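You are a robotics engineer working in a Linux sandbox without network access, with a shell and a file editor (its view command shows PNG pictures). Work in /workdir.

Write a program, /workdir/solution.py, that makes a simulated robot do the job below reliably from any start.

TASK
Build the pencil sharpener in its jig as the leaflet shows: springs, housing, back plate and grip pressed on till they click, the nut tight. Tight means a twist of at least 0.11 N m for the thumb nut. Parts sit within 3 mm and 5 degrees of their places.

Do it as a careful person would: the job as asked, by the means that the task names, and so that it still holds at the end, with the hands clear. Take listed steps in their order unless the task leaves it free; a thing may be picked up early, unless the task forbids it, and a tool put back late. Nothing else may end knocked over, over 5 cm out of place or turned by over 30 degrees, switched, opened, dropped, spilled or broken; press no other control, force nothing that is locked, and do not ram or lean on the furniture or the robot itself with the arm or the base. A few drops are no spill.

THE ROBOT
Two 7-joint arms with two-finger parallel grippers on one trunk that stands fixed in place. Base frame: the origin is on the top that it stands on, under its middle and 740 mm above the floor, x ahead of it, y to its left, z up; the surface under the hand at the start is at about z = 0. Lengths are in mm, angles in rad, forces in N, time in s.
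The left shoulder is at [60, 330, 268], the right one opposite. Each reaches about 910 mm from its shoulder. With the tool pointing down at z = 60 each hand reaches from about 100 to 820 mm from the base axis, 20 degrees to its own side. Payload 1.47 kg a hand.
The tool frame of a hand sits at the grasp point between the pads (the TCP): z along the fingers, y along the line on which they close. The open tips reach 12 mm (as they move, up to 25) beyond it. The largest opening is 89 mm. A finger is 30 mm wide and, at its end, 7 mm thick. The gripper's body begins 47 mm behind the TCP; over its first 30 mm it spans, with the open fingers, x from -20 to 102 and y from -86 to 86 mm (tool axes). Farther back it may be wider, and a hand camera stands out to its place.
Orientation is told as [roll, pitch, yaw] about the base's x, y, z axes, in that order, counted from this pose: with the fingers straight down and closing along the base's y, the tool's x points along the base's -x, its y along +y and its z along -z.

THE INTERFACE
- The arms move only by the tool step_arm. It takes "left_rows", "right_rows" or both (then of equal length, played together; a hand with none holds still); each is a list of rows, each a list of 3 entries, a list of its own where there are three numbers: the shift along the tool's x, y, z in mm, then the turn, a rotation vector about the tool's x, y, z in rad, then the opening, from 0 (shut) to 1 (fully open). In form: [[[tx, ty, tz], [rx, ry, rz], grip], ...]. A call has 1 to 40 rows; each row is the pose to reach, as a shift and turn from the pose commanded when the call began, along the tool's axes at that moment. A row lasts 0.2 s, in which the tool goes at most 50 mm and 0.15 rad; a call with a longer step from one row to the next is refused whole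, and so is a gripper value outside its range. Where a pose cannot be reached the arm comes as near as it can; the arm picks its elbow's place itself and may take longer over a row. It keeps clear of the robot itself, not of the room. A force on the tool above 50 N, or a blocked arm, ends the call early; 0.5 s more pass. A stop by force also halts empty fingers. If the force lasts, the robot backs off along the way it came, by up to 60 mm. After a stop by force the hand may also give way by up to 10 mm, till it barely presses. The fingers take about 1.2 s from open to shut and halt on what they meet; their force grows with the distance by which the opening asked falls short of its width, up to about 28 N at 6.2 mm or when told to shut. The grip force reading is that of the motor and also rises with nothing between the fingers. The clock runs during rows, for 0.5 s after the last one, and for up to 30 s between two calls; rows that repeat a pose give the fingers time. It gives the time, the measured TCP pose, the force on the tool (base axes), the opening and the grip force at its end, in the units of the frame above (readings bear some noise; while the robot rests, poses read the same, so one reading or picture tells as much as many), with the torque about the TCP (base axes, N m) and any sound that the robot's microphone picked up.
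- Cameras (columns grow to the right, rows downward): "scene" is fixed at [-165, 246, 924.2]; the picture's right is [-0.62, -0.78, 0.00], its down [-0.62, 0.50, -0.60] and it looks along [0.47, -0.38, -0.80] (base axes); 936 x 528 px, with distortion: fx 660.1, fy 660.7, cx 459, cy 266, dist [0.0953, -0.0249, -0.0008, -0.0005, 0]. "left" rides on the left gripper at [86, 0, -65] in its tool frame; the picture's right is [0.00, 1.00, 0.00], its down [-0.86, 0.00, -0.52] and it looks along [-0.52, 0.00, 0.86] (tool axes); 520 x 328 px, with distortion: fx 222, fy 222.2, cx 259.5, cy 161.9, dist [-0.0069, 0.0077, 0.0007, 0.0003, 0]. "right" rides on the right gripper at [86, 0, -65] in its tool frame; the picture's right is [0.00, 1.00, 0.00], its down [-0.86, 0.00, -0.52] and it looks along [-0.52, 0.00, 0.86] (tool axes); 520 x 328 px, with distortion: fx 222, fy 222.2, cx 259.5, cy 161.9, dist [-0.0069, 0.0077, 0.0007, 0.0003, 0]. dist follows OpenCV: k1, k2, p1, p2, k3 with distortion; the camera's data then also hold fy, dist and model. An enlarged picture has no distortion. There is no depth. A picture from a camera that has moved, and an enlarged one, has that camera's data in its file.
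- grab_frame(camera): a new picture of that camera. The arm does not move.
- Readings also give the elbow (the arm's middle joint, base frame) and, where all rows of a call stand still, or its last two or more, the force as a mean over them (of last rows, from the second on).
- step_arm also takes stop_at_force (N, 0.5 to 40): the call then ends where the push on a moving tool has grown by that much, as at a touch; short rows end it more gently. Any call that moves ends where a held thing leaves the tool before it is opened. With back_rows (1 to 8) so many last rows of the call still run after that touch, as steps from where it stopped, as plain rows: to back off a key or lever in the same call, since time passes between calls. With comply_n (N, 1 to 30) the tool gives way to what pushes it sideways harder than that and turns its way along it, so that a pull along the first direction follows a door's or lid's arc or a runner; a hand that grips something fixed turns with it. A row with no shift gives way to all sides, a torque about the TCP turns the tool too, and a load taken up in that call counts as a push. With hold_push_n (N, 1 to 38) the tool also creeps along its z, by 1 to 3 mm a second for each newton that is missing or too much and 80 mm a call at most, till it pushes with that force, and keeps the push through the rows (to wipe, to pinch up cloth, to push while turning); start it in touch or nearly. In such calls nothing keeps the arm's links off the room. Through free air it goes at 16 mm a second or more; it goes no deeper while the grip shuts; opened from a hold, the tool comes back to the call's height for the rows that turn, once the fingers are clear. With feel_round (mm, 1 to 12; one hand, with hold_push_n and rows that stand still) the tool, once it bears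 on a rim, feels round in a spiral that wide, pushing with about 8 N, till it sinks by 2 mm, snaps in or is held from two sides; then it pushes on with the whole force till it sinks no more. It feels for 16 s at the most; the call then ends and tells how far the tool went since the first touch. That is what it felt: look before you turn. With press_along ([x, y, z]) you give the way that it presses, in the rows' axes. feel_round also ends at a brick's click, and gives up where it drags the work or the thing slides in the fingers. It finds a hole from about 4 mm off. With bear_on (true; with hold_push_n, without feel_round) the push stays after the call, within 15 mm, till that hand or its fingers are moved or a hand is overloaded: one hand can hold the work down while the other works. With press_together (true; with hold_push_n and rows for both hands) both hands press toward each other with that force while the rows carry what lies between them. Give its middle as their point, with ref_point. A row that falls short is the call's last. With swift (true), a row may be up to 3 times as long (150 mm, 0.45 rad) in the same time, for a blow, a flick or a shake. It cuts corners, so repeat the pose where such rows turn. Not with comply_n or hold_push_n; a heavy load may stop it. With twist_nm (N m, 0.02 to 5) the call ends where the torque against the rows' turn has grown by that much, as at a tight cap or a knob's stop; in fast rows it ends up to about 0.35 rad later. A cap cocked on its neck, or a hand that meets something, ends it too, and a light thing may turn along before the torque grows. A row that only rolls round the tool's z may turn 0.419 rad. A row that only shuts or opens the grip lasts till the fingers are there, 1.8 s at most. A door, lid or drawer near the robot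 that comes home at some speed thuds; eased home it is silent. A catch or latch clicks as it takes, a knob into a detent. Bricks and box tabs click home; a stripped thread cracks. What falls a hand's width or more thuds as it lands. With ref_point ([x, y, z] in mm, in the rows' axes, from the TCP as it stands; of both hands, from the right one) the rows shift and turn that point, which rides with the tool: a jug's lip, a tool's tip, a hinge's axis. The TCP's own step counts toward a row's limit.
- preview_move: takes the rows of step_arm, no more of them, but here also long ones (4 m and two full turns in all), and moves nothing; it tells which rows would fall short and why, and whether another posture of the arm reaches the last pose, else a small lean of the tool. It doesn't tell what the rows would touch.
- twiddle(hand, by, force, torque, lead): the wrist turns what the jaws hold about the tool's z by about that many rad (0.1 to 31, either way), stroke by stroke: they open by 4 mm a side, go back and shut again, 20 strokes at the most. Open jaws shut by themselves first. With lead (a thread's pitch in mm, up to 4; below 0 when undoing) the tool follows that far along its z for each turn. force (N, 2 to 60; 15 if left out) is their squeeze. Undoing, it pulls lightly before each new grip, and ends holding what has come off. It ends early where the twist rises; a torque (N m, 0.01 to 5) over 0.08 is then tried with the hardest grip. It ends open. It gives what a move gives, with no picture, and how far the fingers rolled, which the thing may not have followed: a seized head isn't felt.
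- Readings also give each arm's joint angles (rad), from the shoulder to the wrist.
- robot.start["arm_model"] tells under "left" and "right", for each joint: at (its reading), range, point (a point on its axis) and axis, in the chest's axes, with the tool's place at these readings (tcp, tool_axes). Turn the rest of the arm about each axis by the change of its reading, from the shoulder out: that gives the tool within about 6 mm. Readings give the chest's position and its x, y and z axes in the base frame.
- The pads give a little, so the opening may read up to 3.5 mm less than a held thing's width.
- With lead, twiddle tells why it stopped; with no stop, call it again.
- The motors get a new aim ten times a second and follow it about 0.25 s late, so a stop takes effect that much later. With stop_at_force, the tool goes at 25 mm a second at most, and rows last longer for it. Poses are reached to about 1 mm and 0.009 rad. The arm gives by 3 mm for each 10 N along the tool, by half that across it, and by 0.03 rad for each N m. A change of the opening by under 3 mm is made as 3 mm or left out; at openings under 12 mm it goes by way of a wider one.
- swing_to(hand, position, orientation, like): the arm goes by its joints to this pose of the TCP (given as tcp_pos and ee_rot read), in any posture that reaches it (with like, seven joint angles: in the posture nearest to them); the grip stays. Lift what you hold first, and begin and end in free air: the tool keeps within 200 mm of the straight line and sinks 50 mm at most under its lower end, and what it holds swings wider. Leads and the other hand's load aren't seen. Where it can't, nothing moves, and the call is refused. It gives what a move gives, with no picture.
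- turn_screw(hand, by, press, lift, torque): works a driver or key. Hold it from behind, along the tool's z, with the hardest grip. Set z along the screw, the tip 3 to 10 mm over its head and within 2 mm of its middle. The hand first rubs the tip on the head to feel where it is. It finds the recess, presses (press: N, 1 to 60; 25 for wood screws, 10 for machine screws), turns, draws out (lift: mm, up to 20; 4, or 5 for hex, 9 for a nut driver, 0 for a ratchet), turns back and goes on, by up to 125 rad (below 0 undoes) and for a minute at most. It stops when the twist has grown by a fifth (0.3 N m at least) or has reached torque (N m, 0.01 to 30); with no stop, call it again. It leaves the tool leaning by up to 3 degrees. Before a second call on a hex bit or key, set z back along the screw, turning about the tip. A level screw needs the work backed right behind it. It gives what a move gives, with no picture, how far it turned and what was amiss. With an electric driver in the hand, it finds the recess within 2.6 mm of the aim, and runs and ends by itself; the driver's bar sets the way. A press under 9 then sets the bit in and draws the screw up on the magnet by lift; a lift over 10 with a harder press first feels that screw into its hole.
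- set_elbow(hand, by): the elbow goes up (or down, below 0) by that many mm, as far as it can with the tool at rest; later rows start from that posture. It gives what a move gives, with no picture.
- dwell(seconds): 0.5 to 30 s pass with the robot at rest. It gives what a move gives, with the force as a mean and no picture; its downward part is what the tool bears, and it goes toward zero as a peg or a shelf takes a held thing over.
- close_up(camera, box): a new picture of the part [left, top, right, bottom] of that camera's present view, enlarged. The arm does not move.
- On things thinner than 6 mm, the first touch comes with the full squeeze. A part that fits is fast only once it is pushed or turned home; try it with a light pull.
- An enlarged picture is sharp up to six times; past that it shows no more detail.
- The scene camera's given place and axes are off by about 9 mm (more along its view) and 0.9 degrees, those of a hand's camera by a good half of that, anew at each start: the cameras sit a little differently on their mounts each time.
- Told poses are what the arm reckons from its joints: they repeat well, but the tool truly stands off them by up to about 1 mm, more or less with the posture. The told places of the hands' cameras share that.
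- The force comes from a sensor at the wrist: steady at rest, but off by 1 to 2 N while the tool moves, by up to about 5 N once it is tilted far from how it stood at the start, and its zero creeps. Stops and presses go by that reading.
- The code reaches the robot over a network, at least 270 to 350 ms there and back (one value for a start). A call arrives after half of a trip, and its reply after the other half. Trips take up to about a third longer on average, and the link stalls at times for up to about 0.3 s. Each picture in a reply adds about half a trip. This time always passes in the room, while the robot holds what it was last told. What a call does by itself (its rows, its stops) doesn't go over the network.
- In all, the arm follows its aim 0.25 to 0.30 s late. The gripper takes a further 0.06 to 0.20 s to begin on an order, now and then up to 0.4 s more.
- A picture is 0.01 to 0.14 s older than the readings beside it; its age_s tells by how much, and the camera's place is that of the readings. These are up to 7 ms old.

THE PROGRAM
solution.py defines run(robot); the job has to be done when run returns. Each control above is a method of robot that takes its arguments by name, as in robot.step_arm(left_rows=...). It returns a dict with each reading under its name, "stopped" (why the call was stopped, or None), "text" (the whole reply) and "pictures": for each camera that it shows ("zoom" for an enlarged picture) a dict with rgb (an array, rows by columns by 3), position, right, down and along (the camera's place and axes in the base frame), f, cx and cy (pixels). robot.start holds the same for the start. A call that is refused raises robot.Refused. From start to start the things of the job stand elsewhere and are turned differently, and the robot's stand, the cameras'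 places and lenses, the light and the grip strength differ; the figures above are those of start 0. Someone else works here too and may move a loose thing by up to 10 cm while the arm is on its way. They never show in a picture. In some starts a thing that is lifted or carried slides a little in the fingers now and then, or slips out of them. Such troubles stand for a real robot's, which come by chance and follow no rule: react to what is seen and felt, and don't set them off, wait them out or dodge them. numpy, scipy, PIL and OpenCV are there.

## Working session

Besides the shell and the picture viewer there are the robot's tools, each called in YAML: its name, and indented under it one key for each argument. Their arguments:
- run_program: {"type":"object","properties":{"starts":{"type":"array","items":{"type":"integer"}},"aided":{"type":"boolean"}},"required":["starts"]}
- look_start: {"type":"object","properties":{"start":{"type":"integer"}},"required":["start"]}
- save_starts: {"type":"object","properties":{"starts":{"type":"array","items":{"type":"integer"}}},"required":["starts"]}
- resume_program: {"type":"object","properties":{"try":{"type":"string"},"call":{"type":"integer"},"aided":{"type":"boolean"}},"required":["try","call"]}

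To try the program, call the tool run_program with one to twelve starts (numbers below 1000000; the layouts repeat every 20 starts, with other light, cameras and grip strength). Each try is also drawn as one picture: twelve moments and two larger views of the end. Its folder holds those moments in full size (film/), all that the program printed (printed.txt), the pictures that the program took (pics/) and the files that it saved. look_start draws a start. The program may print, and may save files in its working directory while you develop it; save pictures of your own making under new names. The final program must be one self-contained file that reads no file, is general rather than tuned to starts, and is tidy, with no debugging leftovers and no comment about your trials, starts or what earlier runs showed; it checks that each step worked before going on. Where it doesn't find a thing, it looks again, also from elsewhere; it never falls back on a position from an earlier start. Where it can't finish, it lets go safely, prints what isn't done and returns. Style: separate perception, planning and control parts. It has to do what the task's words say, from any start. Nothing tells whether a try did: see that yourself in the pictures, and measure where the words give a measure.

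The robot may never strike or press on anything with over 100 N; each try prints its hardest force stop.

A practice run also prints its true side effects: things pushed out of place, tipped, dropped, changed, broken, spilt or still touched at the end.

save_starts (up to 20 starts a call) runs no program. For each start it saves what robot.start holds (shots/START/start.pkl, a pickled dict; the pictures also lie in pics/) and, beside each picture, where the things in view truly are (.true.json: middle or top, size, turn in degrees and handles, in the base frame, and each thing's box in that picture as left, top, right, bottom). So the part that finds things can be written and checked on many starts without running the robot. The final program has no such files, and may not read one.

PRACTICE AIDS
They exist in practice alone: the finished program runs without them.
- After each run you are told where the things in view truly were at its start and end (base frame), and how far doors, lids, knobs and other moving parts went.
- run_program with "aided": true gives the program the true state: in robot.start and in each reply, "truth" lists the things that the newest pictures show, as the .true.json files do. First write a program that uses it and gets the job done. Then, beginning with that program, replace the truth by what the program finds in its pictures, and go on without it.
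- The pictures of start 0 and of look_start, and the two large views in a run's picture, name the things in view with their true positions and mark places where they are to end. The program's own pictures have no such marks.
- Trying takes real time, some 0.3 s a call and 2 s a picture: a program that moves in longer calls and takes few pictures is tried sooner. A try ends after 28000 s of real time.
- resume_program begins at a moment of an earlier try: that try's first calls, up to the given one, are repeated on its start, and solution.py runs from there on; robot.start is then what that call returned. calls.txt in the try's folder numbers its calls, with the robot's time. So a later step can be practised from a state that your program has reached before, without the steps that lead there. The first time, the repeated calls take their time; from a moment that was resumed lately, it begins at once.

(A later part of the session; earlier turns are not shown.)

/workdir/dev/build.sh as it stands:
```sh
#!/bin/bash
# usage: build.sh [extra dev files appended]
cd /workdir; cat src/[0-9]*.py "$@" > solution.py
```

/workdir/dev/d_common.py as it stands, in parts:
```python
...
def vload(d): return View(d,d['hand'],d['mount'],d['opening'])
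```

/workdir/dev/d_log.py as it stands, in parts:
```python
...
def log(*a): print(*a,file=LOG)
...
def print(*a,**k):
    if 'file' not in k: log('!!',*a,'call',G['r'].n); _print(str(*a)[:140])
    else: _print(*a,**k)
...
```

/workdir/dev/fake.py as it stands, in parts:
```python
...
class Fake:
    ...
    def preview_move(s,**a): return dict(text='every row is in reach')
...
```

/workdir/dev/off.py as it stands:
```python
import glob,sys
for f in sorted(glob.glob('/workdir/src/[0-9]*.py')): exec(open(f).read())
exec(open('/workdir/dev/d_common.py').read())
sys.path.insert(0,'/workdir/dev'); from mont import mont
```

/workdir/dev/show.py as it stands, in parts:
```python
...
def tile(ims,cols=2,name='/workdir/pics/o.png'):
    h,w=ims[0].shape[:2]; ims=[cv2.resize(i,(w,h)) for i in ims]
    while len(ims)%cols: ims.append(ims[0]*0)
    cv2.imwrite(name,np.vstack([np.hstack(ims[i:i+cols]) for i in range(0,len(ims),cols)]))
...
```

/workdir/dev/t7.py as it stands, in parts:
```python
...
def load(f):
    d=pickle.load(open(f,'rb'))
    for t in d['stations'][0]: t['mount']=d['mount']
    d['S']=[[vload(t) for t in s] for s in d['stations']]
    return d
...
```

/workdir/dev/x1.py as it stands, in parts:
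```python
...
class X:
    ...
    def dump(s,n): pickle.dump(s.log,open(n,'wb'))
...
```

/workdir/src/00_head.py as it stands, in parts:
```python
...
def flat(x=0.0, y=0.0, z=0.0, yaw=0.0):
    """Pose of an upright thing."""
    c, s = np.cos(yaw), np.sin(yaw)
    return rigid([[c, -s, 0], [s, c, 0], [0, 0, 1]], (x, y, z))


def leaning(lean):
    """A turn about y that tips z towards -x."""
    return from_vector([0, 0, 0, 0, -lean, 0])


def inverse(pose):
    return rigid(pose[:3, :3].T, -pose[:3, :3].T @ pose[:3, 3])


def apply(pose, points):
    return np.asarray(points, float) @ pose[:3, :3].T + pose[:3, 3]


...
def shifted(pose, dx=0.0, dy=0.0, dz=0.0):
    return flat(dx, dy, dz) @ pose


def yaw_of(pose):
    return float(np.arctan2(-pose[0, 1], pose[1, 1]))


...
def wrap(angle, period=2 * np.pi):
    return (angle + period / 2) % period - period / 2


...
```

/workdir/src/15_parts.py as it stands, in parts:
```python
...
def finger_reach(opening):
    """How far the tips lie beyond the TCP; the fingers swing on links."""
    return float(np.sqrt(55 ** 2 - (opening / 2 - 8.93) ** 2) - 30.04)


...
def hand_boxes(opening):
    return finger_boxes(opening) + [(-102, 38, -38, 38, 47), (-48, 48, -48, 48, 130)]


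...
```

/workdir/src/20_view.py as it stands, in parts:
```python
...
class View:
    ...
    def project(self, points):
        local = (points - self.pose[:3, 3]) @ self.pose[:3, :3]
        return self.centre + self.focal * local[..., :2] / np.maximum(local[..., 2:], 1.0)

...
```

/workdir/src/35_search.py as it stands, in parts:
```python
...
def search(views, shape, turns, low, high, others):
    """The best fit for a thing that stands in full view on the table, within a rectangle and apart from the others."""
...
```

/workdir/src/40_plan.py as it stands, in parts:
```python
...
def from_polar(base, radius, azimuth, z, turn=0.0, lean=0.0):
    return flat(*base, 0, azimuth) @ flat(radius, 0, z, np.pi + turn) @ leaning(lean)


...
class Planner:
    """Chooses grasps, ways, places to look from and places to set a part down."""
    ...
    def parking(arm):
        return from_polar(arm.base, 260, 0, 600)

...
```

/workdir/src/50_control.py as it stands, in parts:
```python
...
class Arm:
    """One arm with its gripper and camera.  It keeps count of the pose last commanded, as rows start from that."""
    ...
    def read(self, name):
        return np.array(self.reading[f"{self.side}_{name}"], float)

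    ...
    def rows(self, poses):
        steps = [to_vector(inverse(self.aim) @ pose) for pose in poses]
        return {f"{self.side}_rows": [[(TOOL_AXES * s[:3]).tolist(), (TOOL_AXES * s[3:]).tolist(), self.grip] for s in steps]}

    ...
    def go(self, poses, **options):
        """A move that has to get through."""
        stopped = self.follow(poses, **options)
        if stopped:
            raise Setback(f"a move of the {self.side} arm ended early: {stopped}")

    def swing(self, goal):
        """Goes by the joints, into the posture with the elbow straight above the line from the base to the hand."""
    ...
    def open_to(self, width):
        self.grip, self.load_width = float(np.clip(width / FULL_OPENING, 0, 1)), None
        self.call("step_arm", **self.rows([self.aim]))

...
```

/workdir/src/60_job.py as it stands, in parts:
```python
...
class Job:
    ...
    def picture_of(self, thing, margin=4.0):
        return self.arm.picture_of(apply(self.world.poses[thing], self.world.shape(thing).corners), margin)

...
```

View /workdir/pics/o.png

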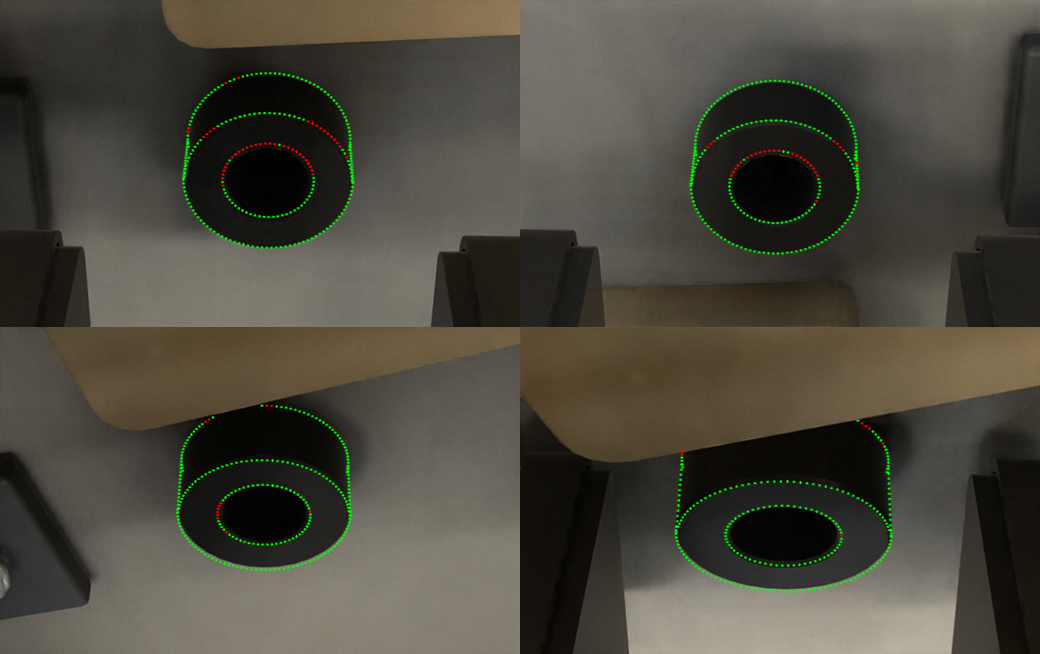

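```bash
cd /workdir && python dev/show.py 039_start14 19 20; ls dev; cat dev/e2.py | head -60; cat dev/d_common.py
```

```text
X8r.npy
ba.py
build.sh
d_cal.py
d_common.py
d_log.py
d_mech.py
d_run.py
d_survey.py
e1.py
e2.py
e3.py
fake.py
lay.py
maps.py
models_par.py
mont.py
off.py
ortho.py
prof.py
rep.py
show.py
t1.py
t10.py
t11.py
t12.py
t13.py
t14.py
t15.py
t16.py
t17.py
t18.py
t19.py
t2.py
t3.py
t4.py
t5.py
t6.py
t7.py
t8.py
t9.py
x0.py
x1.py


import re
np.set_printoptions(suppress=True,linewidth=200,precision=2)
def run(robot):
    F=open('log.txt','w',buffering=1)
    a=Arm(robot,'right'); l=Arm(robot,'left'); R=a.base
    l.go([shifted(l.aim,dz=60)]); l.swing(Planner.parking(l)); a.go([shifted(a.aim,dz=60)])
    def lim(arm,az,z,turn,lean):
        rs=[190,160,140,130]+list(range(126,62,-2)); poses=[from_polar(R,r,az,z,turn,lean) for r in rs]
        t=robot.preview_move(**arm.rows(poses))['text']
        if 'every row' in t: return ' <64 '
        m=re.search(r'\(row (\d+): (.*?); short by ([\d.]+)',t)
        return f"{rs[int(m.group(1))-1]:4d}{'b' if 'body' in m.group(2) else 'o' if 'other' in m.group(2) else 'j'}" if m else t[:150]
    az=.54; a.swing(from_polar(R,260,az,170,0,.3))
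    for w in (0,30,60):
        a.open_to(w)
        for turn in (0,.5,-.5,1.) if w==30 else (0,):
            for lean in (.2,.3,.45,.6):
                print('w',w,'turn',turn,'lean',lean,*[lim(a,az,z,turn,lean) for z in (22,30,38,55,80,120)],file=F)
    for park in (0,-1.4):
        a.swing(from_polar(R,260,0,300,0,0)); a.swing(from_polar(R,260,park,600))
        l.swing(flat(270,-220,200,np.pi)); l.open_to(30)
        for az in (.6,0,-.7):
            for lean in (0,.15,.3,.45):
                print('left park',park,'az',az,'lean',lean,*[lim(l,az,z,turn,lean)+('/' if z==30 else ' ') for turn in (-1.4,-.7,0,.7) for z in (30,60)],file=F)
        l.swing(flat(300,0,300,np.pi))
import pickle,time,os
np.set_printoptions(suppress=True,linewidth=170,precision=3)
def overlay(v,bodies,others=(),gain=1.3):
    im=np.clip(v.rgb[:,:,::-1]*gain,0,255).astype(np.uint8).copy()
    for i,(sh,po) in enumerate(bodies):
        tr=EdgeTrace(v,sh,po,list(others)+[b for j,b in enumerate(bodies) if j!=i],1.)
        q=tr.match(np.zeros(len(tr.index)),max(1.,.25*tr.scale))[2] if len(tr.index) else []
        for (x,y),k in zip(tr.pixels,q): cv2.circle(im,(int(x*8),int(y*8)),5,(0,255,0) if k>.3 else (0,0,255),-1,cv2.LINE_AA,3)
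    return im
def pv(p):
    v=to_vector(p); return '[%.2f %.2f %.2f | %.3f %.3f %.3f]'%tuple(v)
def vdump(v): return dict(rgb=v.rgb,f=v.focal,cx=v.centre[0],cy=v.centre[1],hand=v.hand,opening=v.opening,mount=inverse(v.hand)@v.pose)
def vload(d): return View(d,d['hand'],d['mount'],d['opening'])
```

View /workdir/pics/o.png

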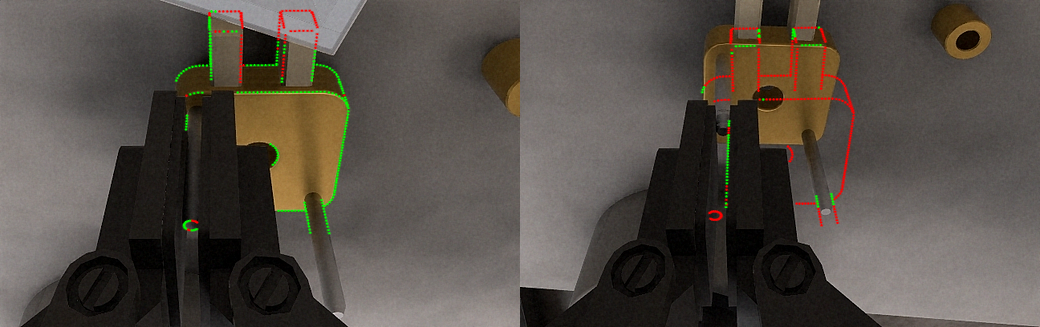

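```bash
cd /workdir && cat > dev/e4.py <<'EOF'


import re,pickle
np.set_printoptions(suppress=True,linewidth=200,precision=2)
def run(robot):
    F=open('log.txt','w',buffering=1)
    a=Arm(robot,'right'); l=Arm(robot,'left'); R=a.base
    l.go([shifted(l.aim,dz=60)]); l.swing(Planner.parking(l)); a.go([shifted(a.aim,dz=60)])
    def lim(arm,az,tip,turn,lean):
        rs=[200,170,150,140]+list(range(130,60,-2))
        poses=[from_polar(R,r,az,tip,turn)@flat(0)@leaning(lean)@flat(16,0,24.9) for r in rs]
        t=robot.preview_move(**arm.rows(poses))['text']
        if 'every row' in t: return ' <62 '
        m=re.search(r'\(row (\d+): (.*?); short by ([\d.]+)',t)
        return f"{rs[int(m.group(1))-1]:4d}{'b' if 'body' in m.group(2) else 'o' if 'other' in m.group(2) else 'j'}" if m else t[:150]
    az=.3; a.swing(from_polar(R,260,az,170,0,.3))
    for w in (30,50,70,88.8):
        a.open_to(w)
        for lean in (.2,.3,.4,.5,.6,.75,.9,1.1):
            print('w',w,'lean',lean,*[lim(a,az,tip,turn,lean) for tip,turn in ((1,0),(1,.3),(1,-.3),(1,.7),(10,0),(25,0),(50,0))],file=F)
    a.swing(from_polar(R,300,az,250,0,0)); a.swing(flat(380,-100,170,np.pi/2))
    l.swing(flat(330,130,330,-np.pi/2)); l.swing(flat(380,90,250,-np.pi/2)@leaning(.7))
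    out=[]
    for yaw in (np.pi/2,np.pi):
        a.swing(flat(380,-100,170,yaw))
        for w in (88.8,60,30,0):
            a.open_to(w); l.reading=a.reading
            v=l.picture_of(apply(a.pose,list(product((-30,30),(-95,95),(-30,110)))))
            out.append((dict(rgb=v.rgb,f=v.focal,cx=v.centre[0],cy=v.centre[1],hand=v.hand,opening=v.opening,mount=inverse(v.hand)@v.pose),a.pose,a.opening))
    pickle.dump(out,open('g.pkl','wb'))
EOF
dev/build.sh dev/e4.py
```

```text
(no output)
```

run_program:
  starts: [0]

```text
start 0: the program ran to its end; ended at 141 s after 254 calls; force stops 0; side effects: none; picture: runs/040_start0/film.png
truly, at the start (base frame, mm): chuck middle [200.0, -7.0, 23.0], turned -58.0 degrees; front plate middle [379.0, 164.0, 29.0], turned -106.0 degrees; bush middle [273.0, -282.0, 7.0], turned -95.0 degrees; spindle middle [336.0, -254.0, 44.0], turned -87.0 degrees; fluted roller middle [338.0, -306.0, 26.0], turned -87.0 degrees; ring gear middle [260.0, -343.0, 4.0], turned -83.0 degrees; clear drawer middle [203.0, 78.0, 27.0], turned -80.0 degrees; collar middle [144.0, -174.0, 4.0], turned -107.0 degrees; crank middle [219.0, -442.0, 12.0], turned -128.0 degrees; feed spring middle [341.0, -351.0, 27.0], turned -87.0 degrees; feed spring middle [343.0, -396.0, 27.0], turned -87.0 degrees; housing middle [225.0, 265.0, 26.0], turned -102.0 degrees; back plate middle [314.0, 9.0, 6.0], turned -16.0 degrees; crank grip middle [378.0, -509.0, 13.0], turned -99.0 degrees; leaflet middle [540.0, -252.0, 133.0], turned -76.0 degrees; pegged block middle [339.0, -321.0, 12.0], turned -87.0 degrees
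truly, at the end (base frame, mm): chuck middle [200.0, -7.0, 23.0], turned -58.0 degrees; front plate middle [379.0, 164.0, 29.0], turned -106.0 degrees; bush middle [273.0, -282.0, 7.0], turned -95.0 degrees; spindle middle [336.0, -254.0, 44.0], turned -87.0 degrees; fluted roller middle [338.0, -306.0, 26.0], turned -87.0 degrees; ring gear middle [260.0, -343.0, 4.0], turned -83.0 degrees; clear drawer middle [203.0, 78.0, 27.0], turned -80.0 degrees; collar middle [144.0, -174.0, 4.0], turned -107.0 degrees; crank middle [219.0, -442.0, 12.0], turned -128.0 degrees; feed spring middle [341.0, -351.0, 27.0], turned -87.0 degrees; feed spring middle [343.0, -396.0, 27.0], turned -87.0 degrees; housing middle [225.0, 265.0, 26.0], turned -102.0 degrees; back plate middle [314.0, 9.0, 6.0], turned -16.0 degrees; thumb nut middle [127.0, -483.0, 7.0], turned -94.0 degrees; crank grip middle [378.0, -509.0, 13.0], turned -99.0 degrees; leaflet middle [540.0, -252.0, 133.0], turned -76.0 degrees
```

```bash
cd /workdir && cat runs/040_start0/log.txt; cat > /tmp/t.py <<'EOF'
exec(open('/workdir/dev/show.py').read().split("if __name__")[0])
out=pickle.load(open('runs/040_start0/g.pkl','rb')); ims=[]
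for d,pose,w in out:
    v=vload(d); im=np.clip((v.rgb[:,:,::-1]/255.)**.55*255*1.2,0,255).astype(np.uint8).copy()
    front=abs(wrap(yaw_of(pose)-np.pi/2))<.1
    for x0,x1,y0,y1,z in hand_boxes(w):
        P=[(0,y0,z+15),(0,y0,z),(0,y1,z),(0,y1,z+15)] if front else [(x0,y1,z+15),(x0,y1,z),(x1,y1,z),(x1,y1,z+15)]
        cv2.polylines(im,[(v.project(apply(pose,P))*8).astype(np.int32)],False,(0,255,0),1,cv2.LINE_AA,3)
    ims.append(im)
tile(ims[:4]+ims[6:])
EOF
python /tmp/t.py
```

```text
w 30 lean 0.2  130b  130j  130j  150b  130b  118j  110b
w 30 lean 0.3  104b  108b  108b  112b  104b  108b  108b
w 30 lean 0.4  100b  102b  106b  108b  102b  108b  108b
w 30 lean 0.5   96b  100b  102b  106b  102b  106b  106b
w 30 lean 0.6   94b   98b  100b  104b  100b  104b  104b
w 30 lean 0.75   92b   94b   96b  102b  100b  102b  102b
w 30 lean 0.9   88b   92b   94b  100b   98b   98b   98b
w 30 lean 1.1   86b   88b   90b   96b   94b   94b   94b
w 50 lean 0.2  130b  130j  130j  150b  130b  118j  110b
w 50 lean 0.3  104b  108b  108b  116b  104b  106b  106b
w 50 lean 0.4   96b  102b  106b  114b  100b  104b  104b
w 50 lean 0.5   94b  100b  102b  112b  100b  102b  102b
w 50 lean 0.6   92b   98b  100b  110b   98b  100b  100b
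w 50 lean 0.75   90b   94b   98b  106b   98b   98b   98b
w 50 lean 0.9   86b   92b   94b  104b   94b   94b   94b
w 50 lean 1.1   84b   88b   92b  100b   88b   88b   88b
w 70 lean 0.2  130b  130j  130j  150b  130b  118j  110b
w 70 lean 0.3  104b  108b  108b  120b  104b  104b  100b
w 70 lean 0.4   92b  100b  106b  118b   96b   98b   98b
w 70 lean 0.5   90b   98b  102b  114b   96b   96b   96b
w 70 lean 0.6   88b   96b  100b  112b   94b   94b   94b
w 70 lean 0.75   86b   92b   98b  110b   90b   90b   90b
w 70 lean 0.9   82b   90b   94b  108b   86b   86b   86b
w 70 lean 1.1   80b   86b   92b  104b   82b   80b   80b
w 88.8 lean 0.2  130b  130j  130j  150b  130b  118j  110b
w 88.8 lean 0.3  104b  108b  108b  122b  104b  104b   98b
w 88.8 lean 0.4   92b   98b  104b  120b   92b   92b   90b
w 88.8 lean 0.5   84b   94b  102b  118b   88b   88b   88b
w 88.8 lean 0.6   82b   92b  100b  116b   86b   86b   86b
w 88.8 lean 0.75   80b   88b   96b  112b   80b   80b   80b
w 88.8 lean 0.9   76b   84b   92b  108b   76b   76b   76b
w 88.8 lean 1.1   70b   76b   84b  100b   70b   70b   70b
```

View /workdir/pics/o.png

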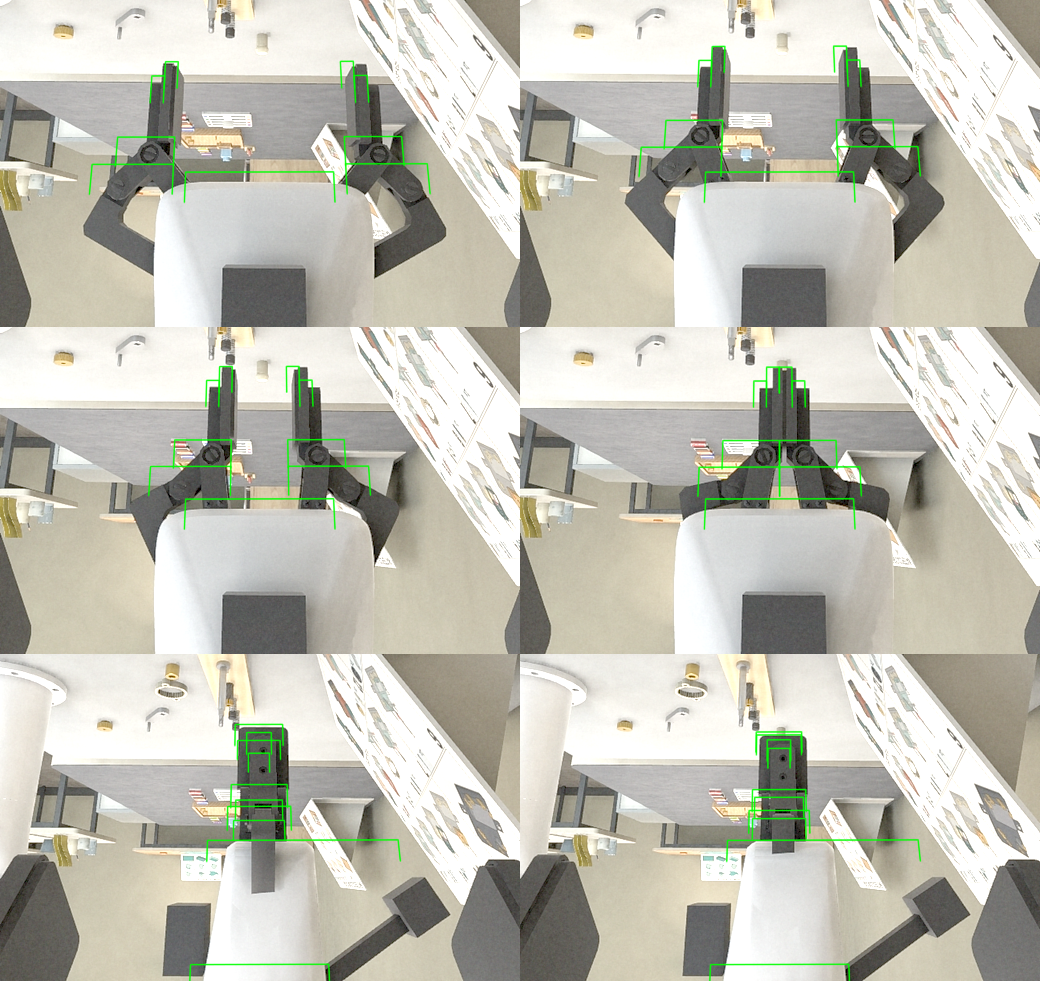

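```bash
cd /workdir && cat > /tmp/t.py <<'EOF'
exec(open('/workdir/dev/off.py').read())
from scipy.optimize import least_squares
D=[]
for l in open('runs/040_start0/log.txt'):
    t=l.split(); w,lean=float(t[1]),float(t[3])
    for (tip,turn),v in zip(((1,0),(1,.3),(1,-.3),(1,.7),(10,0),(25,0),(50,0)),t[4:]):
        if lean>=.4 and v[-1]=='b' and turn>=0: D.append((w,lean,tip,turn,int(v[:-1])+1))
def res(p):
    R,zc,hx,dy,dz=p; out=[]
    for w,lean,tip,turn,r in D:
        H=from_polar((0,0),r,0,tip,turn)@leaning(lean)@flat(16,0,24.9)
        P=apply(H,list(product((-hx,hx),(-w/2-dy,w/2+dy),[-finger_reach(w)+dz])))
        P[:,2]=np.minimum(P[:,2]-zc,0); out.append(np.linalg.norm(P,axis=1).min()-R)
    return np.array(out)
for p0,free in(((82,58,16,0,0),[0]),((82,58,16,0,0),[0,1]),((82,58,16,0,0),[0,1,3]),((82,58,16,0,0),[0,1,2,3,4])):
    def f(x):
        p=np.array(p0,float); p[free]=x; return res(p)
    s=least_squares(f,np.array(p0,float)[free]); print(s.x,s.fun.std(),s.fun.min(),s.fun.max())
    if len(free)==3: print(s.fun.reshape(-1,6).round(0).astype(int).reshape(4,-1))
EOF
python /tmp/t.py
```

```text
[81.527] 2.316184118284292 -4.950068007748101 7.504093376543992
[80.895 55.527] 2.2784726170445513 -5.267171768291377 6.9316041155265395
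[80.995 55.778  0.223] 2.2775639318948295 -5.250591742694127 6.812211523119217
[[ 3  1  7  1  2  0  0 -1  5  1  1  0 -2 -2  3  0  0 -1 -2 -5  1  2  1  0 -4 -5  1  2  0  0 -2 -5  0  3  1  1]
 [ 2  0  6  2  1 -1  1 -2  4  2  0 -1 -1 -3  2  1  0 -1 -1 -5  0  3  1  0 -2 -5 -1  2  0  0  0 -4 -1  1  0  0]
 [ 2 -2  4  2  0 -1  1 -3  0  3  0 -1  0 -4 -1  2  0 -1  1 -5 -1  1 -1 -1  0 -4  0  1 -1 -1  3 -2  1  2 -1 -1]
 [ 6 -3  1  4  1 -1  1 -5  0  2  0  0  1 -5  0  2  0  0  2 -5  0  0 -1 -1  3 -4  0  1  0  0  3 -4 -1  1  0  0]]
[96.768 57.694  1.543 -0.299  9.931] 1.811995434597588 -4.550716335543726 4.5328764921127345
```

```bash
cd /workdir && cat >> /tmp/t.py <<'EOF'
print()
D=[d for d in D if d[3]<.5 and .45<d[1]<.8]
for p0,free in(((82,58,16,0,0),[0]),((96,58,0,0,10),[0,1,3,4]),((96,58,0,0,10),[0]),((96,58,8,0,10),[0,1,2,3,4])):
    def f(x):
        p=np.array(p0,float); p[free]=x; return res(p)
    s=least_squares(f,np.array(p0,float)[free]); print(s.x,s.fun.std(),s.fun.min(),s.fun.max())
    print(s.fun.reshape(4,-1).round(0).astype(int))
EOF
python /tmp/t.py | tail -21
```

```text
[80.997] 1.9790761888820865 -4.420370532445332 3.743574004309906
[[ 1  0  2  1 -1 -1 -1  1  1 -1 -2 -4  2  1  0]
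 [ 2 -1  3  1 -1  0 -2  2  0 -1  0 -4  4  1  0]
 [ 2 -2  4  0 -1  1 -3  3  0 -1  1 -4  2 -1 -1]
 [ 2 -4  2  0 -1  2 -4  2  0  0  3 -4  1 -1 -1]]
[96.408 56.333 -2.747  8.037] 1.8085594029069532 -3.8418077062250404 4.4628062321492905
[[ 0  1  2  3  1 -1  0  2  2  1 -1 -2  4  2  1]
 [ 0 -1  3  1  0  0 -1  2  1  0  0 -3  4  1  1]
 [ 0 -2  3  0 -1  0 -2  2  0 -1  1 -3  2 -1 -2]
 [-1 -4  0 -2 -2  0 -3  1 -1 -1  1 -3 -1 -3 -3]]
[98.105] 1.8679359405468037 -4.235030001604457 4.715028322993078
[[ 0 -1  2  2  1 -1 -1  1  2  1 -1 -3  4  2  1]
 [ 0 -2  2  1  0  0 -2  2  1  0  0 -3  5  2  1]
 [ 0 -3  3  0 -1  0 -3  3  0  0  1 -3  2 -1 -1]
 [ 0 -4  1 -1 -1  0 -3  1 -1 -1  2 -3  0 -2 -2]]
[77.128 57.825 19.157 -6.047  1.614] 1.693907364362107 -4.204178361919148 3.9304476288040036
[[ 1  2  2  2  0 -1  1  1  1  0 -1 -1  3  2  2]
 [ 1  0  2  0 -1  0 -1  2  0 -1  0 -3  4  1  1]
 [ 0 -2  2 -1 -1  0 -2  2 -1 -1  1 -3  1 -1 -1]
 [ 0 -4  1 -1 -2  0 -4  1 -1 -1  2 -3  0 -2 -2]]
```

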